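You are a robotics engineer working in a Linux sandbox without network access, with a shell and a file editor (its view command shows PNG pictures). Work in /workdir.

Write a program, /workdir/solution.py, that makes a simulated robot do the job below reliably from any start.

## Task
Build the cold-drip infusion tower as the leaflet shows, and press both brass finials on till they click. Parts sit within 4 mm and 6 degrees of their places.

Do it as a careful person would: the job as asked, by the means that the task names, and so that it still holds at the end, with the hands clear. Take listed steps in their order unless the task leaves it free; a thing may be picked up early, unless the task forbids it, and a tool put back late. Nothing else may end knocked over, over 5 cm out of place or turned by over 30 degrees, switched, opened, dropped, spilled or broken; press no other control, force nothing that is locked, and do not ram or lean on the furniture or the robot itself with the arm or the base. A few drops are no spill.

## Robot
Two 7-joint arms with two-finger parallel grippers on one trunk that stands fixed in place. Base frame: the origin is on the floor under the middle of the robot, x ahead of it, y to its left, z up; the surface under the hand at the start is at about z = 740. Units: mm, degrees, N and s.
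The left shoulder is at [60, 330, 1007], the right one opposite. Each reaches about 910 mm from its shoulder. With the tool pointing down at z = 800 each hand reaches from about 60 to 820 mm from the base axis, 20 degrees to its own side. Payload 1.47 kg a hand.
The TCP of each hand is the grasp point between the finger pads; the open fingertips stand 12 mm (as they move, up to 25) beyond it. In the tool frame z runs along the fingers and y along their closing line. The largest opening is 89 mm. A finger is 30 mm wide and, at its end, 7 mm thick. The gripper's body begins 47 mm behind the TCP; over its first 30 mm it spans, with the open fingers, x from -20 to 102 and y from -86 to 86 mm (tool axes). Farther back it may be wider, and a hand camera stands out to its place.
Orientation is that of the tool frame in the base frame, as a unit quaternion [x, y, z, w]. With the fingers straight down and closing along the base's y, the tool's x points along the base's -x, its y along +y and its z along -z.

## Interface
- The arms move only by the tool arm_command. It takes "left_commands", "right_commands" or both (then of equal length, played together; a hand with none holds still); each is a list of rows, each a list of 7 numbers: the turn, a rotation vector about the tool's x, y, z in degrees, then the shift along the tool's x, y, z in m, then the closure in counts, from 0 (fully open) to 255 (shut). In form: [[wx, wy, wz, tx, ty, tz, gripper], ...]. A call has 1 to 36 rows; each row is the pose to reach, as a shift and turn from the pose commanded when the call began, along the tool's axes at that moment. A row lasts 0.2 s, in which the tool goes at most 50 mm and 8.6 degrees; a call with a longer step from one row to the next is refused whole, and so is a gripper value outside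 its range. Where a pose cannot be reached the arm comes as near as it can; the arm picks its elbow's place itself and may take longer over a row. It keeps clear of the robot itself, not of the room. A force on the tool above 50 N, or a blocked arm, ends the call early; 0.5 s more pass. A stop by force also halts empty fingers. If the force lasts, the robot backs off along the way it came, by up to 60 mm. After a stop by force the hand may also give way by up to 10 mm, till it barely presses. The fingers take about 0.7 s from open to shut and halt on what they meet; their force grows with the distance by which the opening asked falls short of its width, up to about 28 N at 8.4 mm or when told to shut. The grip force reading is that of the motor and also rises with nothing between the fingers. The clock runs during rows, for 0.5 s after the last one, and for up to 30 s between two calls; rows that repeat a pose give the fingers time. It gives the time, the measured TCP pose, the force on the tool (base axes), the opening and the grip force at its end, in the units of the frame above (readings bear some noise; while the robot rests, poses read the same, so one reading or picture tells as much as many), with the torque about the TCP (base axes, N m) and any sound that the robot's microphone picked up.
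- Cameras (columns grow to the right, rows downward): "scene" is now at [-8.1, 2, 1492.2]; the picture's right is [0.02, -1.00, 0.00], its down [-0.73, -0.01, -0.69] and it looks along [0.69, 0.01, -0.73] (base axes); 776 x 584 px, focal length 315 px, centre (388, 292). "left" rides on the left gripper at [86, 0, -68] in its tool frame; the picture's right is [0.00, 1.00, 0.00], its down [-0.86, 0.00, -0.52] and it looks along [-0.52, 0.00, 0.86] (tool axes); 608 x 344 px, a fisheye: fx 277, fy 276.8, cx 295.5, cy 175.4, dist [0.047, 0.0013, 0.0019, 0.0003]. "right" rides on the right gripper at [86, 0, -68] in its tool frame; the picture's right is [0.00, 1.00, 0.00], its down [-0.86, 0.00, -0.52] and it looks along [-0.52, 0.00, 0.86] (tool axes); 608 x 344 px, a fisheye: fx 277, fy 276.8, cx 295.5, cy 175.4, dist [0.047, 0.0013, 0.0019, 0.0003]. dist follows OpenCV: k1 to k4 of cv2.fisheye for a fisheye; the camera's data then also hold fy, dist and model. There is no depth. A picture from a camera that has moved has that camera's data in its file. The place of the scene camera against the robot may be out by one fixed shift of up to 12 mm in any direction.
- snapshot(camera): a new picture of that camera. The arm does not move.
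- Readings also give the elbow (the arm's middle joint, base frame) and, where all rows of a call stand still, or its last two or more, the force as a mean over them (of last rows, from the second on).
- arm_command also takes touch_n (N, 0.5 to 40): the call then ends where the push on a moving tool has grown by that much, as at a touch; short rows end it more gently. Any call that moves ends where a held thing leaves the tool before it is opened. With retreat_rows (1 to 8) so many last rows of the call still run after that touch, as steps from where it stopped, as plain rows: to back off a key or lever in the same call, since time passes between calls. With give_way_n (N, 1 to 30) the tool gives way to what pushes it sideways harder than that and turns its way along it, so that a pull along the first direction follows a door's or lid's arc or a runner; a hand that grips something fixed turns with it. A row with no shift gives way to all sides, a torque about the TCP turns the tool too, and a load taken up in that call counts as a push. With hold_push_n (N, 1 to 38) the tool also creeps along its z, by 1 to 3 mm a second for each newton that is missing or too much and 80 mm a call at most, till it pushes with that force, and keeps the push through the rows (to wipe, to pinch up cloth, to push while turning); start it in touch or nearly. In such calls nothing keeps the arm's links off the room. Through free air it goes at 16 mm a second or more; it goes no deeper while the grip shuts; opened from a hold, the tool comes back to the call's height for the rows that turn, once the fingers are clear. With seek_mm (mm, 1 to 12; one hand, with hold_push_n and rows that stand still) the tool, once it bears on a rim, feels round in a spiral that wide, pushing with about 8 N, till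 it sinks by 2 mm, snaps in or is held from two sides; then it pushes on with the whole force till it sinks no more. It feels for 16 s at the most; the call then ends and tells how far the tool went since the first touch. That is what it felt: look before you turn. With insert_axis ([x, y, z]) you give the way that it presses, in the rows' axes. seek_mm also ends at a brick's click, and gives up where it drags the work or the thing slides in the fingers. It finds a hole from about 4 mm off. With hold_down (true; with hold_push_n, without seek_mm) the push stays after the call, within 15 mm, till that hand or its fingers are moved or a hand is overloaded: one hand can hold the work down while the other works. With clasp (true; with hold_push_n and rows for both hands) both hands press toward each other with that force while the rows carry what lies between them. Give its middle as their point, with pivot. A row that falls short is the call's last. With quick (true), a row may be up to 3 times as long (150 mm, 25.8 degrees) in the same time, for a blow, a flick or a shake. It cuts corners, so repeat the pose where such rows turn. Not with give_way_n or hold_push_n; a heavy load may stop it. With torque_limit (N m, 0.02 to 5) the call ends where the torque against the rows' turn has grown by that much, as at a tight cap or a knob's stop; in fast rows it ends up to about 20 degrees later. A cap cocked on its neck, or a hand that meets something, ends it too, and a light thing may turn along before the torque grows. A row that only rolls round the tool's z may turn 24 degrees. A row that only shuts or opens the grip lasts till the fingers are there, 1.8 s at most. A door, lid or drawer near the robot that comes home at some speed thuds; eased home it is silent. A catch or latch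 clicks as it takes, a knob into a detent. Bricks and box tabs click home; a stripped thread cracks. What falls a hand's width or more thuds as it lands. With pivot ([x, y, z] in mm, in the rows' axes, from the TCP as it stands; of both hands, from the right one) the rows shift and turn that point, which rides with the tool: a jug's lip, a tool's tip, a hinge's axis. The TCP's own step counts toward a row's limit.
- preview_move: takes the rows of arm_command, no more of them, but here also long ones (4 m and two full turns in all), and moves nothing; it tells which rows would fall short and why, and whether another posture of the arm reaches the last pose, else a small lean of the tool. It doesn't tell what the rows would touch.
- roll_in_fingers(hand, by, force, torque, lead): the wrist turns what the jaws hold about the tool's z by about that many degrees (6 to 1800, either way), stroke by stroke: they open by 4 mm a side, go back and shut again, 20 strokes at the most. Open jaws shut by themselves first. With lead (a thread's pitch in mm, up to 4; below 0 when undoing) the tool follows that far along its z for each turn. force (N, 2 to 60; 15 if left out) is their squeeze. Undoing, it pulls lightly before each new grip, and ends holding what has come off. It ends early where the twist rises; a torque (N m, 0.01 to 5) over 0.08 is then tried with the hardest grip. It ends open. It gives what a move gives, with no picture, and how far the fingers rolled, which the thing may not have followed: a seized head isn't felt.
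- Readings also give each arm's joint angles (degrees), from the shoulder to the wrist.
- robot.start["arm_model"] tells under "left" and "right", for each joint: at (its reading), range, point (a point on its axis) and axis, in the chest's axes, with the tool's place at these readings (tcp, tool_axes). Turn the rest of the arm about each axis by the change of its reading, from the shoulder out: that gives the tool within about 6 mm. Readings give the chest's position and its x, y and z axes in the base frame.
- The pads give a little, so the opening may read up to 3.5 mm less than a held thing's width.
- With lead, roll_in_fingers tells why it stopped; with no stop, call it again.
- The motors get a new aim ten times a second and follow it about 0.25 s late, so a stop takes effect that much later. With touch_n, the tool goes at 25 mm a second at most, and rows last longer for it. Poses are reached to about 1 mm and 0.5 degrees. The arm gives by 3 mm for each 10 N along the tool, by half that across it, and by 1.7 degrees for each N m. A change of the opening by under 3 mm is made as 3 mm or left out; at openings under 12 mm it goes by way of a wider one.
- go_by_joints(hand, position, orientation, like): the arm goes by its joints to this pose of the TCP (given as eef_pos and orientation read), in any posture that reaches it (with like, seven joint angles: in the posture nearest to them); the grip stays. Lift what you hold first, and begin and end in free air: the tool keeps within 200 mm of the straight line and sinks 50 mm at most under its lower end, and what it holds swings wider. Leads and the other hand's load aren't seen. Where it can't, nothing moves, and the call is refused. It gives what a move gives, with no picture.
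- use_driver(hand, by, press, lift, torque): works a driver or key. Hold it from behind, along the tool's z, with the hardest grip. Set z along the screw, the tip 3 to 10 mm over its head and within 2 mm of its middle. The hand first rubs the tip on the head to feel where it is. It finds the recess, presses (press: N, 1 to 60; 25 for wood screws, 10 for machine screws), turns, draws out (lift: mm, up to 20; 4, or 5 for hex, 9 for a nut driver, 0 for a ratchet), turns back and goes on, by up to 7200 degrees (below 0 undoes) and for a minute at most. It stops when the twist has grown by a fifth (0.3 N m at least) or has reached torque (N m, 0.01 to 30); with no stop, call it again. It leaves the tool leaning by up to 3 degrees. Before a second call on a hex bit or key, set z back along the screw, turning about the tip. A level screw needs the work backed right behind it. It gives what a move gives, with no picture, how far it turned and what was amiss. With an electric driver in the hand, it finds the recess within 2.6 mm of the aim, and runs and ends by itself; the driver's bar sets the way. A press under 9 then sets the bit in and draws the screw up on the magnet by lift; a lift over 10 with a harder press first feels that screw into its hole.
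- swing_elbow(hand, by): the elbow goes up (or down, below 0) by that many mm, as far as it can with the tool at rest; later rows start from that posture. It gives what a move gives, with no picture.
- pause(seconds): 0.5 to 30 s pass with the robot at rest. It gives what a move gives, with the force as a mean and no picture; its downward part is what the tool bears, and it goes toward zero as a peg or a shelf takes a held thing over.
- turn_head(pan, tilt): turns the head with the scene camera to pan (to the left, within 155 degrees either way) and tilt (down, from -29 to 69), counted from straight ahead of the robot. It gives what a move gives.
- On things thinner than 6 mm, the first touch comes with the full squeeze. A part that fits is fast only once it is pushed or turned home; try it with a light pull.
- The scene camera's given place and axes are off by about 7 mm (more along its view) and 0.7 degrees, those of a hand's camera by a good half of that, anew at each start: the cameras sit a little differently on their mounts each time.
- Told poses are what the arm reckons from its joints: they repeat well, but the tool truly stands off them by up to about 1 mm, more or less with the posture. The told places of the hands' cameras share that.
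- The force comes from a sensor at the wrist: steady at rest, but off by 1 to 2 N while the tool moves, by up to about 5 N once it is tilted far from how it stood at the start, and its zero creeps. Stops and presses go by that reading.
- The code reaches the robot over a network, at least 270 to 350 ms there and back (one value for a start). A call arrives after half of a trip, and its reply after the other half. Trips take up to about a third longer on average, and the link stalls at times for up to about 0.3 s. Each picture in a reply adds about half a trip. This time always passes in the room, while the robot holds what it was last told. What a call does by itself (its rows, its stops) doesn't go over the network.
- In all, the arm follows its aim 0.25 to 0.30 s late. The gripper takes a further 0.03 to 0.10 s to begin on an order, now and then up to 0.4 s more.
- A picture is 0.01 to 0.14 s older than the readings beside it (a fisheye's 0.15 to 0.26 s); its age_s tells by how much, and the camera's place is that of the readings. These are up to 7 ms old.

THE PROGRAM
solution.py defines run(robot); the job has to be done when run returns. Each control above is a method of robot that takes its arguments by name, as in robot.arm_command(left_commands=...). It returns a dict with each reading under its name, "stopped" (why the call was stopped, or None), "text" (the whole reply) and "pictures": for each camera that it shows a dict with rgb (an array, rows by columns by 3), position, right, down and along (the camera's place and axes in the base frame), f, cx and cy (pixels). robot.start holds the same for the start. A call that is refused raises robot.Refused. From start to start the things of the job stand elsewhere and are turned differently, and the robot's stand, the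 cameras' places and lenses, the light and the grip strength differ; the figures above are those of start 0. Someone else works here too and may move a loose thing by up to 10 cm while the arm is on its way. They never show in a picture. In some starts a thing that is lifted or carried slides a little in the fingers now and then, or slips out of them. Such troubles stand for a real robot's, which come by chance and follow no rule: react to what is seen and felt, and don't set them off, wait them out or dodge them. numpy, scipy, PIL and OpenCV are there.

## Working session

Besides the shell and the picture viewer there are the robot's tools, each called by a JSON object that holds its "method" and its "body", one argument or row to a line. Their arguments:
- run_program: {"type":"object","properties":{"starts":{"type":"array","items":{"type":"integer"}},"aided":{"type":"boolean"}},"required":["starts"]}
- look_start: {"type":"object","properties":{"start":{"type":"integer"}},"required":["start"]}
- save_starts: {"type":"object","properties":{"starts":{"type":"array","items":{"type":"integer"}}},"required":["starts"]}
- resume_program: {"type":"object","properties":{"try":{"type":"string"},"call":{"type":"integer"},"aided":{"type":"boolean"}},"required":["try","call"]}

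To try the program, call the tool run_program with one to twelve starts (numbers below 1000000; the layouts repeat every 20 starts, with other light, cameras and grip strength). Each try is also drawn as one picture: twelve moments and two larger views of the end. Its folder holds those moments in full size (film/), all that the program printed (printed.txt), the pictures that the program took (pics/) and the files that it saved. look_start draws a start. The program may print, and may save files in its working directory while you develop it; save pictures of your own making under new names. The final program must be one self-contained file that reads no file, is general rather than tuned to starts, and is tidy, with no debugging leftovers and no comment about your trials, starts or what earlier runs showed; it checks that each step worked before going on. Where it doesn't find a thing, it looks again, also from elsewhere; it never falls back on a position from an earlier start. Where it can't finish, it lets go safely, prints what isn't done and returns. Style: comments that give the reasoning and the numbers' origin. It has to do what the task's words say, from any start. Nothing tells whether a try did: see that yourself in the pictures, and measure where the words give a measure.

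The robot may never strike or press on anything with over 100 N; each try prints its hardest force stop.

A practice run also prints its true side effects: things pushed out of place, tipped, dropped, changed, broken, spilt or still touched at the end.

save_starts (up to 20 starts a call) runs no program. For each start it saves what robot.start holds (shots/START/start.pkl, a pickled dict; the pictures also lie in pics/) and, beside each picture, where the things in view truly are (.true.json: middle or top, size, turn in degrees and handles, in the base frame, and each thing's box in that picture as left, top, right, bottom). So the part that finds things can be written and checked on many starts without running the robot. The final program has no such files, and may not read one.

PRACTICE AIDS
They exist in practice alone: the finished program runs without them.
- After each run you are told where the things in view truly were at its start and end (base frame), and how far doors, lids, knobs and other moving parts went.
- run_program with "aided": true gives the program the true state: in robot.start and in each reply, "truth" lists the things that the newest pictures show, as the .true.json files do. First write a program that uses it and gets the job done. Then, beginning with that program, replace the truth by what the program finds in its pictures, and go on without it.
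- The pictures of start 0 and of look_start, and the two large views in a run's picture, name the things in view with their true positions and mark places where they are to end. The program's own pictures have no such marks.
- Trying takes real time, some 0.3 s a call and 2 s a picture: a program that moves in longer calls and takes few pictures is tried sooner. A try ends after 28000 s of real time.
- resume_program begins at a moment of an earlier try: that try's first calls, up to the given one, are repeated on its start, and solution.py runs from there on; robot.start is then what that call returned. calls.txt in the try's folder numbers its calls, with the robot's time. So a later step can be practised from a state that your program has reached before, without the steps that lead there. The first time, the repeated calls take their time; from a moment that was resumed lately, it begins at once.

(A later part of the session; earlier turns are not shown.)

```bash
cd /workdir && cat src/f_plan.py src/g_scene.py
```

```text
# ------------------------------------------------------------------ planning

ROOMY = 25.0  # clearance that a move through free air should have, and beyond which none is measured
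BACK_OFF = 60.0  # how far behind a grasp, along the fingers, the hand stops to look


class Room:
    """All that one arm must keep clear of."""

    def __init__(self, arm, other, posture, points, wall):
        self.arm, self.wall, self.tree = arm, wall, cKDTree(points)
        self.other = self.bulk(other, posture)

    @staticmethod
    def bulk(arm, joints):
        """Centres and radii of the spheres of an arm's links, with a few for its whole hand."""
        centres, radii = arm.link_spheres(joints)
        hand = apply(arm.forward(joints)[0], np.array([[0, 0, -20.0], [40, 0, -90], [0, 0, -170]]))
        return np.concatenate([centres, hand], 1), np.append(radii, [70, 85, 60])

    def gaps(self, centres, radii):
        """The least gap between each set of spheres and the things, or the wall."""
        gaps = np.minimum(self.wall - centres[..., 1] - radii, ROOMY)
        for group in (radii < 12, radii >= 12):
            if group.any():
                far = self.tree.query(centres[:, group], distance_upper_bound=radii[group].max() + ROOMY)[0]
                gaps[:, group] = np.minimum(gaps[:, group], far - radii[group])
        return gaps.min(1)

    def hand_gaps(self, poses, spheres):
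        """Clearance at each tool pose. Only fingers may come close to the table."""
        centres, radii = apply(poses, spheres[:, :3]), spheres[:, 3]
        return np.minimum(self.gaps(centres, radii), (centres[..., 2] - radii - TABLE)[:, radii >= 12].min(1))

    def arm_gaps(self, joints):
        """Clearance of the links at each posture. The robot wants 30 mm more between its arms."""
        centres, radii = self.bulk(self.arm, joints)
        apart = norm(centres[:, :, None] - self.other[0]) - radii[:, None] - self.other[1] - 30
        centres, radii = self.arm.link_spheres(joints)
        return np.min([self.gaps(centres, radii), apart.min((1, 2)), (centres[..., 2] - radii - TABLE).min(1)], axis=0)

    def stops(self, start, goal):
        """Postures that may serve as stops on the way between two."""
        arm, stops = self.arm, []
        # Each end and the middle, raised and drawn in towards the shoulder.
        moves = [(40, 0), (90, 0), (160, 0), (30, 70), (110, 90), (220, 60), (320, 80)]
        for joints in (start, (start + goal) / 2, goal):
            pose = arm.forward(joints)[0][0]
            inward = unit((arm.pivots[0] - pose[:3, 3]) * [1, 1, 0])
            stops += list(arm.solve(np.array([shift(up * Z + back * inward) @ pose for up, back in moves]), joints)[0])
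        # The arm folded back or held high, where the wrist can turn freely.
        wrists = [start[4:], goal[4:], [0, 70, start[6]], [0, 70, goal[6]]]
        return np.array(stops + [[j1, j2, goal[2], j4, *wrist] for j1 in (start[0], goal[0])
                                 for j2, j4 in ((-40, 120), (-15, 80)) for wrist in wrists])

    def route(self, goal, spheres):
        """Postures that lead to the goal posture, with these spheres riding on the tool."""
        arm = self.arm

        def gaps(joints):
            tools = arm.forward(joints)[0]
            # The robot's own trunk and head reach to about x = 150.
            free = (apply(tools, spheres[:, :3]) - spheres[:, 3:]).min(1) - [150, 0, TABLE]
            return np.min([self.hand_gaps(tools, spheres), self.arm_gaps(joints), *free.T[::2]], axis=0), tools[:, :3, 3]

        def shortfall(a, b):
            found, points = gaps(np.linspace(a, b, int(abs(a - b).max() / 1.5) + 3))
            # The ends may be tight, but the way has to open out from them.
            wanted = np.min(end_gaps - 2 + 0.2 * norm(points[:, None] - end_points), axis=1)
            return max(np.max(np.minimum(wanted, ROOMY - 5) - found), 0)

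        end_gaps, end_points = gaps(np.array([arm.joints, goal]))
        stops = self.stops(arm.joints, goal)
        stops = np.vstack([arm.joints, goal, stops[gaps(stops)[0] > min(*end_gaps, 10)]])
        # A leg costs its largest turn, and 30 for the stop. It is checked only once the
        # cheapest way uses it; each millimetre of clearance that it lacks then costs 60 more.
        costs, lacks = abs(stops[:, None] - stops).max(2) + 30, {}
        while True:
            onward, way = dijkstra(costs, indices=1, return_predecessors=True)[1], [0]
            while way[-1] != 1:
                way.append(onward[way[-1]])
            fresh = [leg for leg in itertools.pairwise(way) if leg not in lacks]
            if not fresh:
                break
            for a, b in fresh:
                lacks[a, b] = lacks[b, a] = shortfall(stops[a], stops[b])
                costs[a, b] = costs[b, a] = costs[a, b] + 60 * lacks[a, b]
        print("    route", arm.name, len(way) - 1, "short", [round(float(lacks[leg]), 1) for leg in itertools.pairwise(way)], "ends", end_gaps, "tried", len(lacks) // 2) if len(lacks) > 12 else 0  # dev
        if max(lacks[leg] for leg in itertools.pairwise(way)) > 10:
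            raise Trouble(f"the {arm.name} arm has no clear way")
        return stops[way[1:]]


class Hold:
    """How a kind of part is held.

    The pads close on `width` at `height` above its foot, `depth` from the fingertips,
    and the fingers stay above `ledge`, where it is wider or sits in something.
    """

    def __init__(self, width, height, depth, ledge=-np.inf):
        self.width, self.height, self.depth, self.ledge = width, height, depth, ledge
        self.approach, self.release = min(width + 20, 89), min(width + 9, 89)

    def shallowness(self, grasp):
        """How much too near to the pads' edges the part is gripped; a slide would lose it."""
        x, _, z = apply(inverse(grasp), self.height * Z)[0]
        return round(max(self.depth - (fingertip(self.width) - z), abs(x) - 5, 0), 1)

    def grasp(self, pose, yaw, tilt):
        """The tool's pose in the part's own frame, for a part that rests at `pose`."""
        tip, grasps = fingertip(self.width), []
        corners = np.array([[15, 0, tip], [-15, 0, tip]])
        # Leaning fingers reach lowest with one corner, so they may do better off their middle.
        for aside in (0, 4, -4, 8, -8):
            grasp = tool_pose(self.height * Z, yaw, tilt) @ shift([aside, 0, self.depth - tip])
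            grasp = shift(max(self.ledge - apply(grasp, corners)[:, 2].min(), 0) * Z) @ grasp
            grasps.append(shift(max(TABLE + 1.5 - apply(pose @ grasp, corners)[:, 2].min(), 0) * pose[2, :3]) @ grasp)
        return min(grasps, key=self.shallowness)


HOLDS = {
    FLASK: Hold(56, 24, 12, 10), LONG_POST: Hold(22, 131, 18, 30), SHORT_POST: Hold(22, 62, 18, 20),
    SHELF: Hold(76, 6, 4, 2.5), CHAMBER: Hold(52, 88, 10, 78), FILTER: Hold(14, 83, 6, 77),
    FINIAL: Hold(23, 21.8, 10, 3), RESERVOIR: Hold(51, 72, 14, 55), LID: Hold(19, 23, 9, 14)}
# The usual place to hold is on the table once a part has been turned over.
OVERTURNED = {FLASK: Hold(56, 20, 12), CHAMBER: Hold(52, 40, 14), RESERVOIR: Hold(61, 50, 14), LID: Hold(55, 9.5, 8, 7.5)}


def hold_for(thing):
    return {**HOLDS, **(OVERTURNED if thing.lean > 125 else {})}[thing.shape]


def grasp_angles(thing):
    """The (yaw, tilt) pairs, in the part's own frame, that are worth trying."""
    if thing.shape.flat:
        # Across the ring, no farther round than keeps the fingers off the shelf's arms.
        return [(end + yaw, tilt) for end in (0, 180) for yaw in (0, 15, -15, 30, -30) for tilt in (0, 15, 30, -15, -30)]
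    if thing.lean < 20:
        angles = itertools.product(range(0, 360, 15), (0, 10, 20, 30, 42, -15, -30))
    elif thing.lean > 160:
        angles = itertools.product(range(0, 360, 15), (180, 165, 150, 135, 120, -165, -150, -135, -120))
    else:
        # A part that lies is taken with the jaws closing level and the hand leaning 60 degrees at most.
        down = np.degrees(np.arctan2(-thing.pose[2, 1], -thing.pose[2, 0]))
        angles = [(down + 90 - 90 * side, side * tilt) for side in (1, -1) for tilt in range(0, 181, 5)
                  if abs(tilt - thing.lean) < 61]
    # The camera looks at the pads 46 degrees off the fingers; along that line a finial's ball hides its socket.
    return [(yaw, tilt) for yaw, tilt in angles if thing.shape is not FINIAL or abs(tilt - 46) > 21]


def strain(joints):
    """A cost for postures near the planning bounds, where corrections have little play."""
    margin = np.delete(np.minimum(joints - Arm.LOW, Arm.HIGH - joints), 2, axis=-1)
    return np.sum(np.maximum(20 - margin, 0), axis=-1)


def rate_moves(room, chains, width):
    """First postures and costs for chains of tool poses that are joined by straight moves.

    The cost is infinite for a chain that is out of reach or would touch something.
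    """
    arm, spheres = room.arm, hand_spheres(width)
    joints, fine = arm.solve(chains[:, 0])
    postures, gaps = [joints], np.full(len(chains), ROOMY)
    for before, after in itertools.pairwise(np.swapaxes(chains, 0, 1)):
        joints = postures[-1].copy()
        if fine.any():
            joints[fine], reached = arm.solve(after[fine], joints[fine])
            fine[fine] = reached & (abs(joints - postures[-1])[fine].max(1) < 35)
        for share in (0, 0.25, 0.5, 0.75, 1) if fine.any() else ():
            gaps[fine] = np.minimum(gaps[fine], room.hand_gaps(before[fine] + share * (after - before)[fine], spheres))
        postures.append(joints)
    for joints in postures if fine.any() else ():
        gaps[fine] = np.minimum(gaps[fine], room.arm_gaps(joints[fine]) - 5)
    cost = strain(np.array(postures)).max(0) + 300 / np.maximum(gaps, 2) + 200 * np.maximum(2 - gaps, 0)
    cost += 0.1 * abs(postures[0][:, [4, 6]]).sum(1)
    cost += sum(80 * (abs(postures[0] - doubt).max(1) < 20) for doubt in arm.doubts)
    return postures[0], np.where(fine & (gaps > 0), cost, np.inf)


# ------------------------------------------------------------------ the tower and the table

class Seat:
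    """Where one part belongs: on these seats' parts, `along` from their middle.

    `height` is that of its foot above the table, and `entry` the height at which
    it first meets the tower on its way down.
    """

    def __init__(self, shape, height=0.0, entry=0.0, on=(), along=0.0):
        self.shape, self.height, self.depth, self.on, self.along = shape, height, entry - height, on, along
        self.part, self.filled = None, False  # what is in it, and whether anything ever was
        self.unclicked, self.presses = False, 0  # for a finial

    @property
    def pose(self):
        """It goes where the tops of the parts under it truly are: the posts have some play."""
        tops = np.array([seat.part.top for seat in self.on])
        line = tops[0] - tops[1] if len(tops) == 2 else self.on[0].part.pose[:3, 0]
        return (shift([*tops[:, :2].mean(0), TABLE + self.height])
                @ turn(np.degrees(np.arctan2(line[1], line[0])) * Z) @ shift(self.along * X))

    @property
    def pending(self):
        """Whether it needs work. Three hard presses without a click are not bettered by a fourth."""
        return not self.part or self.unclicked and self.presses < 3


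class Spot:
    """A place off the tower to set a part down; it may be a holder, at most 20 mm deep."""

    depth, on = 20.0, ()

    def __init__(self, shape, pose):
        self.shape, self.pose = shape, pose


def leaflet():
    """The leaflet's eleven steps. A finial rests 2 mm above the shelf until it is pressed."""
    ends = (POST_PITCH, -POST_PITCH)
    base = Seat(BASE)
    flask = Seat(FLASK, 17, 26, [base])
    long_posts = [Seat(LONG_POST, 10, 26, [base], end) for end in ends]
    lower = Seat(SHELF, 148, 175, long_posts)
    chamber = Seat(CHAMBER, 88, 160, [lower])
    strainer = Seat(FILTER, 106, 184, [chamber])
    short_posts = [Seat(SHORT_POST, 160, 175, [lower], end) for end in ends]
    upper = Seat(SHELF, 232, 255, short_posts)
    finials = [Seat(FINIAL, 246, 255, [upper], end) for end in ends]
    reservoir = Seat(RESERVOIR, 196.7, 244, [upper])
    lid = Seat(LID, 279, 286, [reservoir])
    return [base, flask, *long_posts, lower, chamber, strainer, *short_posts, upper, *finials, reservoir, lid]


class Scene:
    """What is believed to be where: the tower, the loose parts, and all else."""

    def __init__(self):
        self.seats, self.loose = leaflet(), []
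        self.clutter, self.wall = np.empty((0, 3)), np.inf
        self.outline = None  # round the parts as they were laid out; within it there is surely table
        self.phantoms = []  # matches from afar that proved false from close by

    @property
    def base(self):
        return self.seats[0].part

    def tower(self):
        return [seat.part for seat in self.seats if seat.part]

    def empty_seats(self):
        return [seat for seat in self.seats if not seat.part]

    def things(self, *but):
        return [thing for thing in self.tower() + self.loose if thing.pose is not None and thing not in but]

    def points(self, *but):
        return np.vstack([self.clutter, *(thing.skin for thing in self.things(*but))])

    def foreseen(self, shape):
        """The scene as it will be when the turn of this kind of part has come."""
        future = copy.copy(self)
        future.seats = leaflet()
        future.seats[0].part = self.base
        for seat in itertools.takewhile(lambda seat: seat.shape is not shape, future.seats[1:]):
            seat.part = Thing(seat.shape, seat.pose)
        future.loose = [part for part in self.loose if any(seat.shape is part.shape for seat in future.empty_seats())]
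        return future

    def spots(self, part):
        """Ways to set a part down at the roomiest places on the table: a list for each place."""
        places = np.mgrid[340:720:20, -360:380:20].reshape(2, -1).T
        room = cKDTree(self.points(part)[:, :2]).query(places)[0] - part.shape.size
        inside = [cv2.pointPolygonTest(self.outline, place.tolist(), True) for place in places]
        room = np.minimum(room, np.add(inside, 50))
        while room.max() > 20:
            place = places[room.argmax()]
            room[norm(places - place) < 80] = 0
            yield [Spot(part.shape, shift([*place, 0]) @ pose)
                   for pose in part.shape.resting_poses()[bool(part.shape.racked)::3]]

    def move_tower(self, pose):
        """Puts the base at this pose; all that stands on it goes along."""
        move = pose @ inverse(self.base.pose)
        for thing in self.tower():
            thing.pose = move @ thing.pose

    def find_base(self, sweeps):
        """Finds the base. The first time, when it is bare, it serves to calibrate each camera."""
        views = sum(sweeps, [])
        for _, base in Volume(views).candidates(BASE, [], 5, astray=False):
            shares = []
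            for own in sweeps:
                if not self.base:
                    own[0].camera.correction = np.eye(4)
                for reach in (10, 4):
                    share = fit(base, own, [0, 0, 8, 10, 10, 0], reach=reach, calibrate=not self.base)
                shares.append(share)
            print("  base", shares, dev_err(base))  # dev
            if min(shares) > (0.3 if self.base else 0.5):
                break
        else:
            raise Trouble("the tower's base is not to be seen")
        if self.base:
            # Its two ends are alike, so the nearer heading is kept.
            self.move_tower(base.pose @ turn(180 * Z * (base.pose[:3, 0] @ self.base.pose[:3, 0] < 0)))
            self.follow_base(views)
        else:
            self.seats[0].part = base

    def follow_base(self, views):
        """The base is not fixed to the table, and may be nudged."""
        base = Thing(BASE, self.base.pose)
        share = fit(base, views, [0, 0, 1, 1.5, 1.5, 0], self.things(self.base), reach=3)
        print("   base", round(share, 2), dev_err(base))  # dev
        if share > 0.5:
            self.move_tower(base.pose)

    def measure_seat(self, seat, view):
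        """Measures the parts that carry a seat."""
        self.follow_base([view])
        for under in seat.on:
            part = Thing(under.shape, under.part.pose)
            spread = [0, 0, 1, 1.5, 1.5, 0] if part.shape.flat else [0.5, 0.5, 0, 1, 1, 0]
            share = fit(part, [view], spread, self.things(under.part), frame=shift(part.pose[:3, 3]), reach=4)
            print("   on", part.shape.name, round(share, 2), dev_err(part))  # dev
            if share < 0.7 * plain(part):
                raise Trouble(f"the {part.shape.name} does not show where it stood")
            under.part.pose = part.pose

    def check_seat(self, seat, views):
        """Measures a part on the tower; returns it as seen, and the share of its edges found."""
        part = Thing(seat.shape, seat.pose, astray=True)
        return part, fit(part, views, [2, 2, 2, 1.5, 1.5, 1.5], self.things(seat.part), reach=4)

    def check_tower(self, views):
        """Finds which of the parts that were put on the tower are there."""
        shown = set()
        for seat, following in zip(self.seats[1:], [*self.seats[2:], None]):
            if seat.filled:
                was, seat.part = seat.part, seat.part or Thing(seat.shape, seat.pose)
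                part, share = self.check_seat(seat, views)
                print("   tower", seat.shape.name, round(share, 2), dev_err(part))  # dev
                # A part that was missed before has to show more plainly. The flask and
                # the filter sit too deep to leave, and show little once they are built in.
                if share > (0.6 if was else 0.9) * plain(part) or seat.shape in (FLASK, FILTER) and following.filled:
                    shown.add(seat)
        for seat in reversed(self.seats[1:]):
            if seat in shown:
                shown.update(seat.on)  # what carries it must be there too
            else:
                seat.part = None

    def find_parts(self, views):
        """Finds a loose part for each empty seat. The plainest come first, and rule out false matches."""
        def doubted(belief, thing):
            return belief / 2 ** sum(thing.shape is ghost.shape and thing.overlaps(ghost) for ghost in self.phantoms)

        volume, self.loose = Volume(views), []
        for shape in (SHELF, LONG_POST, SHORT_POST, LID, FINIAL, FILTER, CHAMBER, RESERVOIR, FLASK):
            found, searches = [], [False, True]
            for _ in range(sum(seat.shape is shape for seat in self.empty_seats())):
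                found = [pair for pair in found if not any(map(pair[1].overlaps, self.things()))]
                # The odd poses are tried only where no plain one matches well.
                while searches and max((belief for belief, _ in found), default=0) < (0.15 if shape.glassy else 0.27):
                    found += [(doubted(*pair), pair[1]) for pair in search(shape, volume, self.things(), 16, searches.pop(0))]
                self.loose += [thing for _, thing in sorted(found, key=lambda pair: -pair[0])[:1]]
                print("  survey", shape.name, [round(float(b), 2) for b in sorted([b for b, _ in found])[::-1][:3]], searches, dev_err(self.loose[-1]))  # dev

    def update(self, sweeps):
        """Brings all up to date from each hand's sweep of pictures over the table."""
        views = sum(sweeps, [])
        self.loose = []
        self.find_base(sweeps)
        self.check_tower(views)
        self.find_parts(views)
        if self.outline is None:
            self.outline = cv2.convexHull(np.float32([thing.centre[:2] for thing in self.things()]))
        pairs = [(a, b) for sweep in sweeps for a, b in itertools.pairwise(sweep) if norm(a.eye - b.eye) < 90]
        self.clutter = find_clutter(pairs, views, self.things())
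        self.wall = find_wall([view for view in views if view.eye[1] > 200]) - 4
```

```bash
cd /workdir && cat src/h_job.py
```

```text
# ------------------------------------------------------------------ the job

# Costs of plans: an easy one has a deep grip and room to spare; beyond the tight
# one the fingers would pass within a millimetre or two of something.
EASY, TIGHT = 200, 300
MOST_TROUBLES = 12
MOST_TROUBLES = 6  # dev


def survey_poses(side):
    """Tool poses that look over the table from above all that stands on it.

    The first two and the last three are 80 mm apart, for stereo. They face many ways,
    which is what shows how the camera sits.
    """
    return [tool_pose([400, 70 * side, 1090], -170 * side, -12), tool_pose([400, -10 * side, 1090], -170 * side, -12),
            tool_pose([560, 60 * side, 1080], -90 * side, 10), tool_pose([520, 120 * side, 1080], 50 * side),
            *(tool_pose([x, y * side, 1070], 0, 30) for x, y in ((560, 220), (560, 300), (480, 300)))]


def rest_posture(arm):
    """Out of the other arm's way, and clear of the tower."""
    return arm.solve(tool_pose([310, 330 * SIDE[arm.name], 1140], 0, 15)[None])[0][0]


def pick_chain(tool):
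    """Tool poses to look from, to grasp at, and to lift to: out of any holder."""
    return [tool @ shift(-BACK_OFF * Z), tool, shift(45 * Z) @ tool]


def place_chain(seat, spin, grip):
    """Tool poses to look from, to enter from, to let go at, and to draw back to."""
    tool = seat.pose @ turn(spin * Z) @ inverse(grip)
    over = shift((seat.depth + 5) * Z) @ tool
    # From a little way back the part does not hide its seat from the camera.
    return [shift(18 * Z + 30 * unit(np.cross(tool[:3, 1], Z))) @ over, over, tool, tool @ shift(-BACK_OFF * Z)]


def plan_place(room, seat, hold, grip):
    """The best cost, spin about the part's own axis, and first posture for a part held like this."""
    spins = (0, 180) if seat.shape.flat else range(0, 360, 15)
    chains = np.array([place_chain(seat, spin, grip) for spin in spins])
    postures, costs = rate_moves(room, chains, hold.release)
    return costs.min(), spins[costs.argmin()], postures[costs.argmin()]


Plan = namedtuple("Plan", "cost arm part angles posture goal")


def plan_pick(room, goal, part):
    """The best plan for this room's arm to bring a part to a seat or a spot."""
    hold, angles = hold_for(part), grasp_angles(part)
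    grasps = np.array([hold.grasp(part.pose, *pair) for pair in angles])
    postures, costs = rate_moves(room, np.array([pick_chain(part.pose @ grasp) for grasp in grasps]), hold.approach)
    spheres = hand_spheres(hold.approach)
    costs[(part.shape.depth(apply(grasps, spheres[:, :3])) + spheres[:, 3]).max(1) > 0] = np.inf
    placing = {}
    for k in np.flatnonzero(np.isfinite(costs)):
        yaw, tilt = angles[k]
        key = (yaw if part.shape.flat else 0, tilt)
        if key not in placing:
            # With the camera far under the hand, it sees the seat too flatly and comes near the tower.
            blind = tilt < -45 and isinstance(goal, Seat)
            placing[key] = np.inf if blind else plan_place(room, goal, hold, inverse(grasps[k]))[0]
        # Upright hands grip and see best.
        lean = sum(angle((pose @ grasps[k])[:3, 2], -Z) for pose in (part.pose, goal.pose)) + (20 if tilt < 0 else 0)
        costs[k] += placing[key] + 0.4 * lean + 20 * hold.shallowness(grasps[k])
    return Plan(costs.min(), room.arm, part, angles[costs.argmin()], postures[costs.argmin()], goal)


class Builder:
    # Where to try next when a part will not go in, in mm along and across the camera's
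    # sight. The chamfers catch about 2 mm, and the pictures tell least along the sight.
    NUDGES = [(0, 0), (0, 0), (2, 0), (-2, 0), (0, 2), (0, -2), (3.5, 0), (-3.5, 0)]

    def __init__(self, robot):
        self.robot, self.scene = robot, Scene()
        self.arms = [Arm(robot, name) for name in SIDE]
        self.cameras = {name: Camera() for name in SIDE}
        self.surveys = 0
        self.origin = None  # the spot from which the held part was taken
        self.foreseen = []  # the finials whose later way has been thought through

    # ---- looking and moving

    def other(self, arm):
        return self.arms[arm is self.arms[0]]

    def room(self, arm):
        other = self.other(arm)
        return Room(arm, other, other.joints, self.scene.points(arm.load), self.scene.wall)

    def planned_room(self, arm, scene, part):
        """The room for handling a part, once the other arm rests."""
        other = self.other(arm)
        return Room(arm, other, rest_posture(other), scene.points(part), scene.wall)

    def look(self, arm):
        if arm.load:
            arm.load.pose = arm.pose @ arm.grip
        picture = self.robot.snapshot(camera=arm.name)["pictures"][arm.name]
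        return View(picture, self.cameras[arm.name], arm.pose, arm.width)

    def travel(self, arm, joints, pose=None):
        """Goes through free air to a posture, with whatever the hand holds."""
        spheres = hand_spheres(arm.width)
        if arm.load:
            load = apply(arm.grip, arm.load.shape.skin[thin_out(arm.load.shape.skin, 10)])
            spheres = np.vstack([spheres, np.column_stack([load, np.full(len(load), 2)])])
        arm.doubts.append(joints)
        *stops, _ = self.room(arm).route(joints, spheres)
        for stop in stops:
            arm.swing(stop)
        arm.swing(joints, pose)
        arm.doubts.pop()

    def rest(self, arm):
        if abs(arm.joints - rest_posture(arm)).max() > 5:
            self.travel(arm, rest_posture(arm))

    def sweep(self, arm):
        """Pictures of the table from this hand; each new survey takes them from other places."""
        top = self.scene.points()[:, 2].max(initial=0) if self.scene.base else 0
        aside = 45 * turn(137 * self.surveys * Z)[:3, 0] * (self.surveys > 0)
        views = []
        self.rest(self.other(arm))
        for pose in survey_poses(SIDE[arm.name]):
            pose = shift(aside + np.clip(top - 1010, 0, 40) * Z) @ pose
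            posture, reached = arm.solve(pose[None])
            if reached[0] and self.room(arm).arm_gaps(posture)[0] > 5:
                self.travel(arm, posture[0], pose)
                views.append(self.look(arm))
        learn_cast(views)
        return views

    def survey(self):
        for arm in self.arms:
            if arm.closure:
                self.rest(arm)
                arm.set_width(89)
        sweeps = [self.sweep(arm) for arm in self.arms]
        self.surveys += 1
        self.scene.update(sweeps)

    # ---- taking a part

    def best_plan(self, scene, goal, parts):
        plans = [plan_pick(self.planned_room(arm, scene, part), goal, part) for part in parts for arm in self.arms]
        return min(plans, key=lambda plan: plan.cost)

    def detour(self, scene, direct):
        """A plan that sets the part down where its way in this scene is easier; else the direct one."""
        part, best = direct.part, (direct.cost, direct)
        before = part.pose
        for spots in itertools.islice(self.scene.spots(part), 8):
            for spot in spots:
                part.pose = spot.pose
                onward = self.best_plan(scene, direct.goal, [part]).cost
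                part.pose = before
                if onward < best[0] - 20:
                    # The harder of the two ways counts, and a little more for there being two.
                    plan = self.best_plan(self.scene, spot, [part])
                    best = min(best, (max(onward, plan.cost) + 20, plan), key=lambda pair: pair[0])
            if best[0] < EASY:
                break
        print("SPOT", direct.cost, best[0], best[1].goal.pose[:3, 2:].T)  # dev
        return best[1]

    def plan_ahead(self):
        """A plan to move a finial that the tower would shut in, if there is one."""
        future = self.scene.foreseen(FINIAL)
        for part in future.loose:
            if part.shape is FINIAL and len(self.foreseen) < 2 and part not in self.foreseen:
                self.foreseen.append(part)
                plan = self.best_plan(future, future.empty_seats()[0], [part])
                plan = self.detour(future, plan) if plan.cost > EASY else plan
                if isinstance(plan.goal, Spot):
                    return plan
        return None

    def plan(self, seat):
        parts = [part for part in self.scene.loose if part.shape is seat.shape and part.pose is not None]
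        if not parts:
            raise Trouble(f"no {seat.shape.name} is to be seen")
        plan = self.best_plan(self.scene, seat, parts)
        if plan.cost > TIGHT:
            plan = self.detour(self.scene, plan)
        if not np.isfinite(plan.cost):
            self.scene.phantoms.append(Thing(seat.shape, plan.part.pose))
            raise Trouble(f"no grasp brings the {seat.shape.name} to its place")
        return plan

    def pick(self, plan):
        """Picks up the plan's part; False if it lies elsewhere than was thought, so that a new plan is needed."""
        _, arm, part, angles, posture, _ = plan
        print("PICK", part.shape.name, arm.name, np.round(plan.cost), np.round(angles), posture.round(), "call", _DEV["n"])  # dev
        hold, before = hold_for(part), Thing(part.shape, part.pose)
        tool = part.pose @ hold.grasp(part.pose, *angles)
        self.rest(self.other(arm))
        arm.set_width(hold.approach)
        self.travel(arm, posture, pick_chain(tool)[0])
        share = locate(part, self.look(arm), self.scene.things(part))
        print("   look", round(share, 2), "moved", part.centre - before.centre, part.astray, dev_err(part))  # dev
        if share < 0.8 * plain(part):
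            self.scene.phantoms.append(before)
            raise Trouble(f"the {part.shape.name} is not where it was seen")
        spin, move = difference(tool, part.pose @ hold.grasp(part.pose, *angles))
        return norm(move) < 6 and norm(spin) < 10 and self.grasp(arm, part, angles)

    def grasp(self, arm, part, angles):
        """Goes in from where the hand has looked, and lifts the part; False if it has been moved."""
        hold, start = hold_for(part), arm.pose
        arm.doubts.append(arm.joints)
        touched = arm.line(part.pose @ hold.grasp(part.pose, *angles), step=5, touch_n=5)
        seen = Thing(part.shape, part.pose)
        spread = np.minimum(resting_spread(part), [2, 2, 2, 1.5, 1.5, 1.5])
        share = fit(seen, [self.look(arm)], spread, self.scene.things(part), reach=6)
        print("   near", round(share, 2), "moved", seen.centre - part.centre, dev_err(seen), touched)  # dev
        if touched or share < 0.7 * plain(part):
            arm.line(start)
            if touched:
                raise Trouble(f"something is in the way of the {part.shape.name}")
            return False
        part.pose = seen.pose
        tool = part.pose @ hold.grasp(part.pose, *angles)
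        if norm(tool[:3, 3] - arm.pose[:3, 3]) > 2:
            arm.line(tool, step=2, touch_n=5)
        arm.set_width(0)
        print("   grip", arm.width, np.concatenate(difference(tool, arm.pose)))  # dev
        if abs(arm.width - hold.width) > 4:
            arm.set_width(hold.approach)
            arm.line(start)
            raise Trouble(f"the fingers did not close on the {part.shape.name}")
        arm.doubts.pop()
        # The jaws centre the part between them and square it to their pads.
        grip = inverse(arm.pose) @ part.pose
        pivot = apply(grip, hold.height * Z)[0]
        square = turn(np.degrees(np.cross(grip[:3, 2], grip[:3, 2] * [1, 0, 1])))
        arm.load, arm.hold = part, hold
        arm.grip = shift(pivot * [1, 0, 1]) @ square @ shift(-pivot) @ grip
        self.origin = None if part.astray else Spot(part.shape, part.pose)
        arm.line(pick_chain(arm.pose)[2], step=10)
        return True

    # ---- setting it down

    def measure_load(self, arm):
        """Finds how the part sits in the fingers; returns the picture, and how well it showed there."""
        view, part = self.look(arm), arm.load
        pads = arm.pose @ shift(apply(arm.grip, arm.hold.height * Z)[0] * [1, 0, 1])
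        before = dev_err(part)  # dev
        share = (find_swing if part.shape is FINIAL else find_slide)(part, view, pads)
        print("   held", round(share, 2), np.concatenate(difference(pads, part.pose @ inverse(arm.grip) @ inverse(view.tool) @ pads)), "before", before, "after", dev_err(part))  # dev
        arm.grip = inverse(arm.pose) @ part.pose
        return view, share

    def hover(self, arm, seat):
        """Brings the part near its seat and measures both; returns the spin with which it goes in."""
        for _ in range(4):
            cost, spin, posture = plan_place(self.room(arm), seat, arm.hold, arm.grip)
            print("PLACE", np.round(cost), spin, posture.round(), "call", _DEV["n"])  # dev
            if not np.isfinite(cost):
                break
            self.travel(arm, posture, place_chain(seat, spin, arm.grip)[0])
            view, share = self.measure_load(arm)
            if seat.on:
                if share < 0.25:
                    raise Trouble(f"it does not show how the {seat.shape.name} sits in the fingers")
                self.scene.measure_seat(seat, view)
            turned, move = difference(arm.pose, place_chain(seat, spin, arm.grip)[0])
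            if norm(turned) < 5 and norm(move) < 12:
                return spin
        raise Trouble(f"the {seat.shape.name} can't be brought to its place as it is held")

    def lower(self, arm, seat):
        """Lowers the part by feel till it rests on its seat, trying round about if it is caught."""
        allowed = min(seat.depth / 2, 5)  # a part that is caught on the rim stands twice as high
        for nudge in self.NUDGES:
            spin = self.hover(arm, seat)
            _, over, seated, _ = place_chain(seat, spin, arm.grip)
            sight = unit(np.cross(Z, seated[:3, 1]))
            nudged = shift(nudge[0] * sight + nudge[1] * seated[:3, 1])
            arm.line(nudged @ over, step=10)
            print("   over", nudge, (arm.pose @ arm.grip - nudged @ over @ arm.grip)[:3, 3], dev_tip(self, arm, seat))  # dev
            # Slowly where it enters and where it lands, since a stop takes a quarter second.
            heights = [seat.depth + 5]
            while heights[-1] > -5:
                slow = not 6 < heights[-1] < seat.depth - 3
                heights.append(heights[-1] - (1.3 if slow else min(4.5, heights[-1] - 5)))
            touched = arm.command([shift(height * Z) @ nudged @ seated for height in heights[1:]], touch_n=5)
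            short = arm.pose[2, 3] - seated[2, 3]
            print("   down", round(short, 1), touched, arm.read("force"), arm.width, dev_text(arm))  # dev
            if short > allowed or not touched:
                # It may have slid in the fingers and be home all the same.
                self.measure_load(arm)
                short = arm.load.pose[2, 3] - seat.pose[2, 3]
                print("   short", round(short, 1))  # dev
            if short < allowed and angle((arm.pose @ arm.grip)[:3, 2], seat.pose[:3, 2]) < 5:
                return
            arm.line(shift((over[2, 3] - arm.pose[2, 3] + 15) * Z) @ arm.pose, step=5)
        arm.doubts.append(arm.joints)
        raise Trouble(f"the {seat.shape.name} does not go into its place")

    def place(self, arm, seat):
        part, clicks = arm.load, arm.clicks
        self.lower(arm, seat)
        part.pose, part.astray, arm.load = seat.pose, False, None
        if seat.on:
            self.scene.loose.remove(part)
            seat.part, seat.filled = part, True
            seat.unclicked, seat.presses = part.shape is FINIAL and arm.clicks == clicks, 0
        arm.set_width(arm.hold.release)
        if part.lean > 45:
            self.robot.pause(seconds=2)  # the fingers, barely open, keep it from rolling away
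        arm.line(arm.pose @ shift(-BACK_OFF * Z))
        if not seat.on:
            locate(part, self.look(arm), self.scene.things(part))
            print("   put", part.centre - apply(seat.pose, part.shape.centre)[0], dev_err(part))  # dev
            return
        seen, share = self.scene.check_seat(seat, [self.look(arm)])
        print("   set", round(share, 2), np.concatenate(difference(seat.pose, seen.pose)), dev_err(seen))  # dev
        # The task's own limits, 4 mm and 6 degrees.
        if share < 0.6 * plain(part) or norm(seen.centre - part.centre) > 4 or seen.lean > 6:
            raise Trouble(f"the {part.shape.name} does not seem to sit in its place")

    def press(self, seat):
        """Presses a finial down with the shut fingertips until it clicks."""
        finial = seat.part

        def tool(yaw, tilt):
            # A hand that has to lean to reach so far presses with the lower edge of its tips.
            return tool_pose(finial.top, yaw, tilt) @ shift([15 * (tilt > 0), 0, -fingertip(0)])

        angles = np.array(list(itertools.product(range(0, 360, 15), range(0, 61, 15))))
        chains = np.array([[shift(40 * Z) @ tool(*pair), tool(*pair)] for pair in angles])
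        plans = []
        for arm in self.arms:
            postures, costs = rate_moves(self.planned_room(arm, self.scene, finial), chains, 60)
            k = np.argmin(costs + angles[:, 1])
            plans.append((costs[k] + angles[k, 1], angles[k], postures[k], arm))
        cost, pair, posture, arm = min(plans, key=lambda plan: plan[0])
        print("PRESS", arm.name, np.round(cost), pair, posture.round(), "call", _DEV["n"])  # dev
        if not np.isfinite(cost):
            raise Trouble("no hand reaches the top of the finial")
        self.rest(self.other(arm))
        arm.set_width(60)  # to see between the fingers
        self.travel(arm, posture, shift(40 * Z) @ tool(*pair))
        view = self.look(arm)
        self.scene.measure_seat(seat, view)
        finial.pose = seat.pose
        share = fit(finial, [view], [0, 0, 0, 1, 1, 0.5], self.scene.things(finial), reach=4)
        print("   finial", round(share, 2), dev_err(finial))  # dev
        if share < 0.6 * plain(finial):
            raise Trouble("the finial is not on its pin")
        arm.set_width(0)
        arm.line(shift(6 * Z) @ tool(*pair), step=10)
        idle, clicks = arm.read("force")[2], arm.clicks
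        arm.line(shift(-6 * Z) @ tool(*pair), step=1, touch_n=3)
        start, pushed = arm.pose, np.zeros(3)
        seat.presses += 1
        try:
            for _ in range(25):
                force, drift = arm.read("force")[2] - idle, (arm.pose - start)[:3, 3]
                print("   push", round(force, 1), drift, dev_text(arm))  # dev
                # Push fits take 45 N at most; the finial has only 2 mm to go.
                if arm.clicks > clicks or force > 45 or norm(drift) > 6:
                    break
                # The arm gives by 3 mm or more for 10 N, and sideways too, which would tip the tower.
                step = -drift * [1, 1, 0] - np.clip(0.3 * (48 - force), 1, 4) * Z
                arm.command([shift(step) @ arm.pose] * 3)
                pushed += step
        finally:
            seat.unclicked = arm.clicks == clicks
            arm.line(shift(-pushed * (not arm.reading["stopped"])) @ arm.pose, step=5)
            arm.line(shift(40 * Z) @ arm.pose)
        if seat.unclicked:
            arm.doubts.append(posture)
            raise Trouble("the finial did not click")

    # ---- all of it

    def let_go(self):
        """Sets down whatever a hand holds: where it came from, or else on a free spot."""
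        for arm in self.arms:
            if arm.load:
                room = self.room(arm)
                spots = itertools.chain([self.origin] if self.origin else [], *self.scene.spots(arm.load))
                spot = next((spot for spot in spots if plan_place(room, spot, arm.hold, arm.grip)[0] < TIGHT), None)
                self.origin = None  # it gets one attempt only
                if not spot:
                    raise Trouble(f"there is nowhere to set the {arm.load.shape.name} down")
                self.place(arm, spot)

    def work_on(self, seat):
        """Takes one step towards getting this seat done."""
        if seat.part:
            self.press(seat)
        else:
            # The posts are the first parts to stand in the hands' way.
            plan = seat.shape is LONG_POST and self.plan_ahead() or self.plan(seat)
            if self.pick(plan):
                self.place(plan.arm, plan.goal)

    def build(self):
        """Works through the leaflet. After any trouble it frees its hands and surveys anew."""
        troubles, sure = 0, False
        for _ in range(60):  # fifteen steps do if all goes well
            dev_checkpoint(self, sure)  # dev
            try:
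                if not sure:
                    self.let_go()
                    self.survey()
                    sure = True
                seat = next((seat for seat in self.scene.seats if seat.pending), None)
                if seat is None:
                    return
                self.work_on(seat)
                for arm in self.arms:
                    arm.doubts.clear()
            except Trouble as trouble:
                print(f"Trouble: {trouble}.")
                troubles, sure = troubles + 1, False
                if troubles == MOST_TROUBLES:
                    return

    def finish(self):
        """Leaves the hands empty and clear, and tells what isn't done."""
        for step in (self.let_go, *(lambda arm=arm: self.rest(arm) for arm in self.arms)):
            try:
                step()
            except Trouble as trouble:
                print(f"Trouble: {trouble}.")
        missing = [seat.shape.name + (" (not clicked)" if seat.part else "") for seat in self.scene.seats
                   if not seat.part or seat.unclicked]
        print("Not done: " + ", ".join(missing) + "." if missing else "The tower is built.")


def run(robot):
    builder = Builder(robot)
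    builder.build()
    builder.finish()
```

```bash
cd /workdir && cat src/z_dev.py dev.py slides.py moves.py ed.py mk.sh
```

```text
# ---- development harness (not part of the final file)
import pickle as _pk, traceback as _tb, time as _tm
class _Log:
    def __init__(s, robot):
        s._r = robot; s.start = robot.start; s.Refused = robot.Refused; s.calls = []; s.truth = {}
    def __getattr__(s, name):
        def call(**kw):
            try:
                out = getattr(s._r, name)(**kw)
            except s._r.Refused as e:
                s.calls.append((name, kw, 'REFUSED ' + str(e))); print('  [refused]', name, e); raise
            o = dict(out); o['pictures'] = {c: {k: v for k, v in p.items() if k != 'rgb'} for c, p in out.get('pictures', {}).items()}
            s.calls.append((name, kw, o)); _DEV['n'] = len(s.calls)
            for t in out.get('truth') or []: _DEV['truth'].append(dict(t, n=len(s.calls)))
            return out
        return call
_DEV = {'n': 0, 'truth': []}
_print = print; _out = open('dev.txt', 'w', buffering=1)
def print(*a, **k):
    _print(*a, **k, file=_out)
    if str(a[0]).startswith(('Trouble', 'Not done', 'The tower', 'Traceback', 'calls')): _print(*a, **k)
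_NAMES = {'base': 'tower base', 'finial': 'brass finial'}
def dev_err(th):
    """estimate minus truth (newest picture that shows such a thing near)"""
    if th.pose is None: return 'LOST'
    c = [t for t in _DEV['truth'] if t['name'] == _NAMES.get(th.shape.name, th.shape.name)]
    if not c: return ''
    near = [t for t in c if norm(th.centre - t['centre']) < 30]
    t = max(near, key=lambda t: t['n']) if near else min(c, key=lambda t: norm(th.centre - t['centre']))
    s = f"err{(th.centre - t['centre']).round(1)} lean {th.lean:.1f}/{t['tilt']}"
    if th.shape.flat: s += f" dyaw {(np.degrees(np.arctan2(th.pose[1, 0], th.pose[0, 0])) - t['yaw'] + 90) % 180 - 90:.1f}"
    return s + ('' if t['n'] >= _DEV['n'] - 1 else ' (old)')
def dev_text(arm):
    return [l for l in arm.reading['text'].split('\n') if not l.startswith(('left_', 'right_', 'chest', 'head', 'clock', 'stops so', 'left joints', 'right joints')) and 'changed by as much' not in l]
def dev_tip(b, arm, seat):
    return ''
import os as _os
class _P(_pk.Pickler):
    def persistent_id(s, o):
        if isinstance(o, _Log): return 'robot'
        if isinstance(o, (Shape, type)):
            for k, v in globals().items():
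                if v is o and (isinstance(o, Shape) or o.__module__ == Shape.__module__): return k
class _U(_pk.Unpickler):
    def persistent_load(s, k): return s.robot if k == 'robot' else globals()[k]
def dev_checkpoint(b, sure):
    keep = [a.reading for a in b.arms]
    for a in b.arms: a.reading = None
    _P(open(f'ck_{_DEV["n"] + _DEV.get("base", 0):04d}.pkl', 'wb')).dump((b, sure))
    for a, r in zip(b.arms, keep): a.reading = r
_run = run
def run(robot):
    np.set_printoptions(precision=1, suppress=True, linewidth=200)
    log = _Log(robot); t = _tm.process_time()
    try:
        if robot.start['clock'] > 1:
            f = open('/workdir/resume.txt').read().strip(); u = _U(open(f, 'rb')); u.robot = log; b, sure = u.load()
            _DEV['base'] = int(f[-8:-4])
            for a in b.arms: a.reading = robot.start
            if sure:
                real = b.survey
                def once(): del b.survey
                b.survey = once; ck = dev_checkpoint
                globals()['dev_checkpoint'] = lambda b, s: ck(b, s) if 'survey' not in b.__dict__ else 0
            if 'experiment' in globals(): experiment(b)
            else: b.build(); b.finish()
        else:
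            _run(log)
    except Exception:
        print(_tb.format_exc())
    finally:
        st = {k: v for k, v in robot.start.items() if k != 'pictures'}
        _pk.dump((st, log.calls), open('log.pkl', 'wb'))
        print('calls', len(log.calls), 'cpu', round(_tm.process_time() - t))
import pickle,sys,time,glob,json,os
exec(''.join(open(f).read() for f in sorted(glob.glob('src/[a-y]_*.py'))))
dev_err=dev_text=dev_tip=dev_checkpoint=lambda *a:''; _DEV={'n':0}
from geo import save,plane
np.set_printoptions(precision=2,suppress=True,linewidth=200)
NAMES={'tower base':BASE,'ring shelf':SHELF,'long post':LONG_POST,'short post':SHORT_POST,'brass finial':FINIAL,'catch flask':FLASK,'infusion chamber':CHAMBER,'drip reservoir':RESERVOIR,'steel filter':FILTER,'wooden lid':LID}
def tthing(t):
    sh=NAMES[t['name']]; R=turn(t['yaw']*Z)
    if t['tilt']>30: R=upright_along(np.array([np.sin(np.radians(t['tilt']))*np.cos(np.radians(t['yaw']-90)),np.sin(np.radians(t['tilt']))*np.sin(np.radians(t['yaw']-90)),np.cos(np.radians(t['tilt']))]))
    T=shift(t['centre'])@R@shift(-sh.centre)
    if t['tilt']<3: T[2,3]=t['foot_top_z'][0]
    return Thing(sh,T)
def truth(s):
    from tools_truth import things
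    return [tthing(t) for t in things(s%20) if t['name'] in NAMES]
def loadrun(d,cams=None):
    st,calls=pickle.load(open(d+'/log.pkl','rb')); cams=cams or {h:Camera() for h in SIDE}; last=dict(st); V=[]; files=iter(sorted(glob.glob(d+'/pics/*.png'))[-max(1,sum(n=='snapshot' for n,_,_ in calls)):])
    for i,(n,kw,o) in enumerate(calls):
        if isinstance(o,str): continue
        if n!='snapshot': last=o; continue
        h=kw['camera']; f=next(files)
        if h=='scene': continue
        p=dict(o['pictures'][h]); p['rgb']=cv2.imread(f)[...,::-1].copy()
        T=shift(last[h+'_eef_pos']); T[:3,:3]=Rotation.from_quat(last[h+'_orientation']).as_matrix()
        v=View(p,cams[h],T,last[h+"_width"]); v.width=last[h+"_width"]; v.hand=h; v.n=i+1; v.truth=o.get('truth'); V.append(v)
    return V,cams
def oldview(f,cam,width=89):
    h,p=list(pickle.load(open(f,'rb'))['pictures'].items())[0]
    C=shift(p['position']); C[:3,:3]=np.column_stack([p['right'],p['down'],p['along']])
    M=shift([86.5,0,-68]); M[:3,:3]=np.column_stack([[0,1,0],[-.8558,0,-.5173],[-.5173,0,.8558]])
    v=View(p,cam,C@inverse(M),width); v.hand=h; return v
def draw(v,things,k=1,crop=None,others=(),gamma=.75):
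    im=(255*(v.picture['rgb']/255.)**gamma).astype('u1'); x0=y0=0
    if crop:
        c=v.project(things[0].centre[None])[0]; r=crop if crop>1 else int(things[0].shape.size*290/norm(things[0].centre-v.eye))+6
        x0,y0=int(c[0])-r,int(c[1])-r; im=cv2.warpAffine(im,np.array([[1.,0,-x0],[0,1,-y0]]),(2*r,2*r))
        if k>20: k=k/(2*r)
    im=cv2.resize(im,None,fx=k,fy=k,interpolation=cv2.INTER_CUBIC)
    if not crop:
        for c in cv2.findContours(v.clear,cv2.RETR_LIST,cv2.CHAIN_APPROX_SIMPLE)[0]: cv2.polylines(im,[(c*k).astype('i4')],True,(0,0,255))
    for t in things:
        p,tn=v.model_edges(t,[o for o in [*things,*others] if o is not t])
        if not len(p): continue
        P=apply(t.pose,p); w=v.find_edges(P,tn@t.pose[:3,:3].T,1)[2]
        for u,ww in zip((v.project(P)-[x0,y0]+.5)*k-.5,w): cv2.circle(im,tuple(int(round(a)) for a in u),1 if k>2.5 else 0,(0,255,0) if ww>.4 else (255,0,255),-1)
    return im
def calrun(d):
    """views of a run with calibrated cameras"""
    V,cams=loadrun(d); f=d+'/cal.pkl'
    if os.path.exists(f):
        for h,(c,k) in pickle.load(open(f,'rb')).items(): cams[h].correction=c; cams[h].cast=k
        return V,cams
    own={h:[v for v in V[:14] if v.hand==h] for h in SIDE}
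    for o in own.values(): learn_cast(o)
    base=search(BASE,Volume(V[:14]),[],3)[0][1]
    for o in own.values(): fit(base,o,[0,0,5,10,10,0],reach=6,calibrate=True)
    pickle.dump({h:(c.correction,c.cast) for h,c in cams.items()},open(f,'wb'))
    return V,cams
def vtruth(v,shape=None):
    return [tthing(t) for t in v.truth if t['name'] in NAMES and shape in (None,NAMES[t['name']])]
def sheet(ims,cols,name='v/a.png'):
    h=max(i.shape[0] for i in ims); w=max(i.shape[1] for i in ims)
    ims=[cv2.copyMakeBorder(i,0,h-i.shape[0],0,w-i.shape[1],0) for i in ims]
    ims+= [ims[0]*0]*(-len(ims)%cols)
    cv2.imwrite(name,np.vstack([np.hstack(ims[i:i+cols]) for i in range(0,len(ims),cols)])[...,::-1])
import pickle,sys,numpy as np
from scipy.spatial.transform import Rotation as R
np.set_printoptions(precision=1,suppress=True,linewidth=200)
for d in sys.argv[1:]:
    st,calls=pickle.load(open(d+'/log.pkl','rb')); last=st; held={}; seen=[]; out=[]
    def pose(o,h): return np.array(o[h+'_eef_pos']),R.from_quat(o[h+'_orientation']).as_matrix()
    for i,(n,kw,o) in enumerate(calls):
        if isinstance(o,str): continue
        if n!='snapshot': last=o
        T=o.get('truth') or []
        for h in ('left','right'):
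            p,M=pose(last,h); w=last[h+'_width']; rows=kw.get(h+'_commands')
            if rows and rows[-1][6]==255 and h not in held and w>5:
                t=min(T or seen,key=lambda t:np.linalg.norm(np.array(t['centre'])-p)); held[h]=[t['name'],M.T@(np.array(t['centre'])-p),t['tilt'],i+1,w,np.zeros(3)]
            elif rows and rows[-1][6]!=255 and h in held: del held[h]
            elif h in held:
                nm,c0,t0,i0,w0,prev=held[h]; c=[t for t in T if t['name']==nm]
                if w<3: out.append(f'   {i+1} {nm} OUT  (grasp {i0})'); del held[h]; continue
                if c:
                    t=min(c,key=lambda t:np.linalg.norm(np.array(t['centre'])-p)); dl=M.T@(np.array(t['centre'])-p)-c0
                    if 1.9<np.linalg.norm(dl-prev)<60: out.append(f'   {i+1} {n[:4]} {nm} grasp {i0} tool {dl-prev} world {M@(dl-prev)} tilt {t0}->{t["tilt"]} w {w0}->{w} z {p[2]:.0f}'); held[h][5]=dl
        if T: seen=T
    print(d); print('\n'.join(out))
import pickle,sys,numpy as np
for d in sys.argv[1:]:
    st,calls=pickle.load(open(d+'/log.pkl','rb')); print('==',d)
    known={}
    for t in st.get('truth') or []: known.setdefault(t['name'],[]).append(t)
    last=st
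    for i,(n,kw,o) in enumerate(calls):
        if isinstance(o,str): print(i+1,o); continue
        if n!='snapshot': last=o
        ev=[l for l in o['text'].split('\n') if l.startswith('heard') or 'left the tool' in l or 'limit' in l]
        if ev: print(i+1,n,ev,[np.round(last[h+'_eef_pos']) for h in ('left','right')])
        for t in o.get('truth') or []:
            L=known.setdefault(t['name'],[]); c=np.array(t['centre'])
            hand=min(np.linalg.norm(c-last[h+'_eef_pos']) for h in ('left','right'))
            if not L or min(np.linalg.norm(c-k['centre']) for k in L)>2.5:
                if hand>90 and i>30: print('  ',i+1,t['name'],t['centre'],t['tilt'],t['yaw'],'hand',round(hand))
                L.append(t)
def sub(f,a,b,n=1):
    s=open(f).read(); assert s.count(a)>=1,(f,a); open(f,'w').write(s.replace(a,b) if n==0 else s.replace(a,b,n))
def between(f,a,b,new):
    s=open(f).read(); i=s.index(a); j=s.index(b,i) if b else len(s); open(f,'w').write(s[:i]+new+s[j:])
#!/bin/bash
# mk.sh -> dev build ; mk.sh final -> clean build
cd /workdir
if [ "$1" = final ]; then cat src/[a-y]_*.py | grep -v '# dev$' | cat -s > solution.py
else cat src/[a-z]_*.py > solution.py; fi
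python3 -m py_compile solution.py && wc -l solution.py
```

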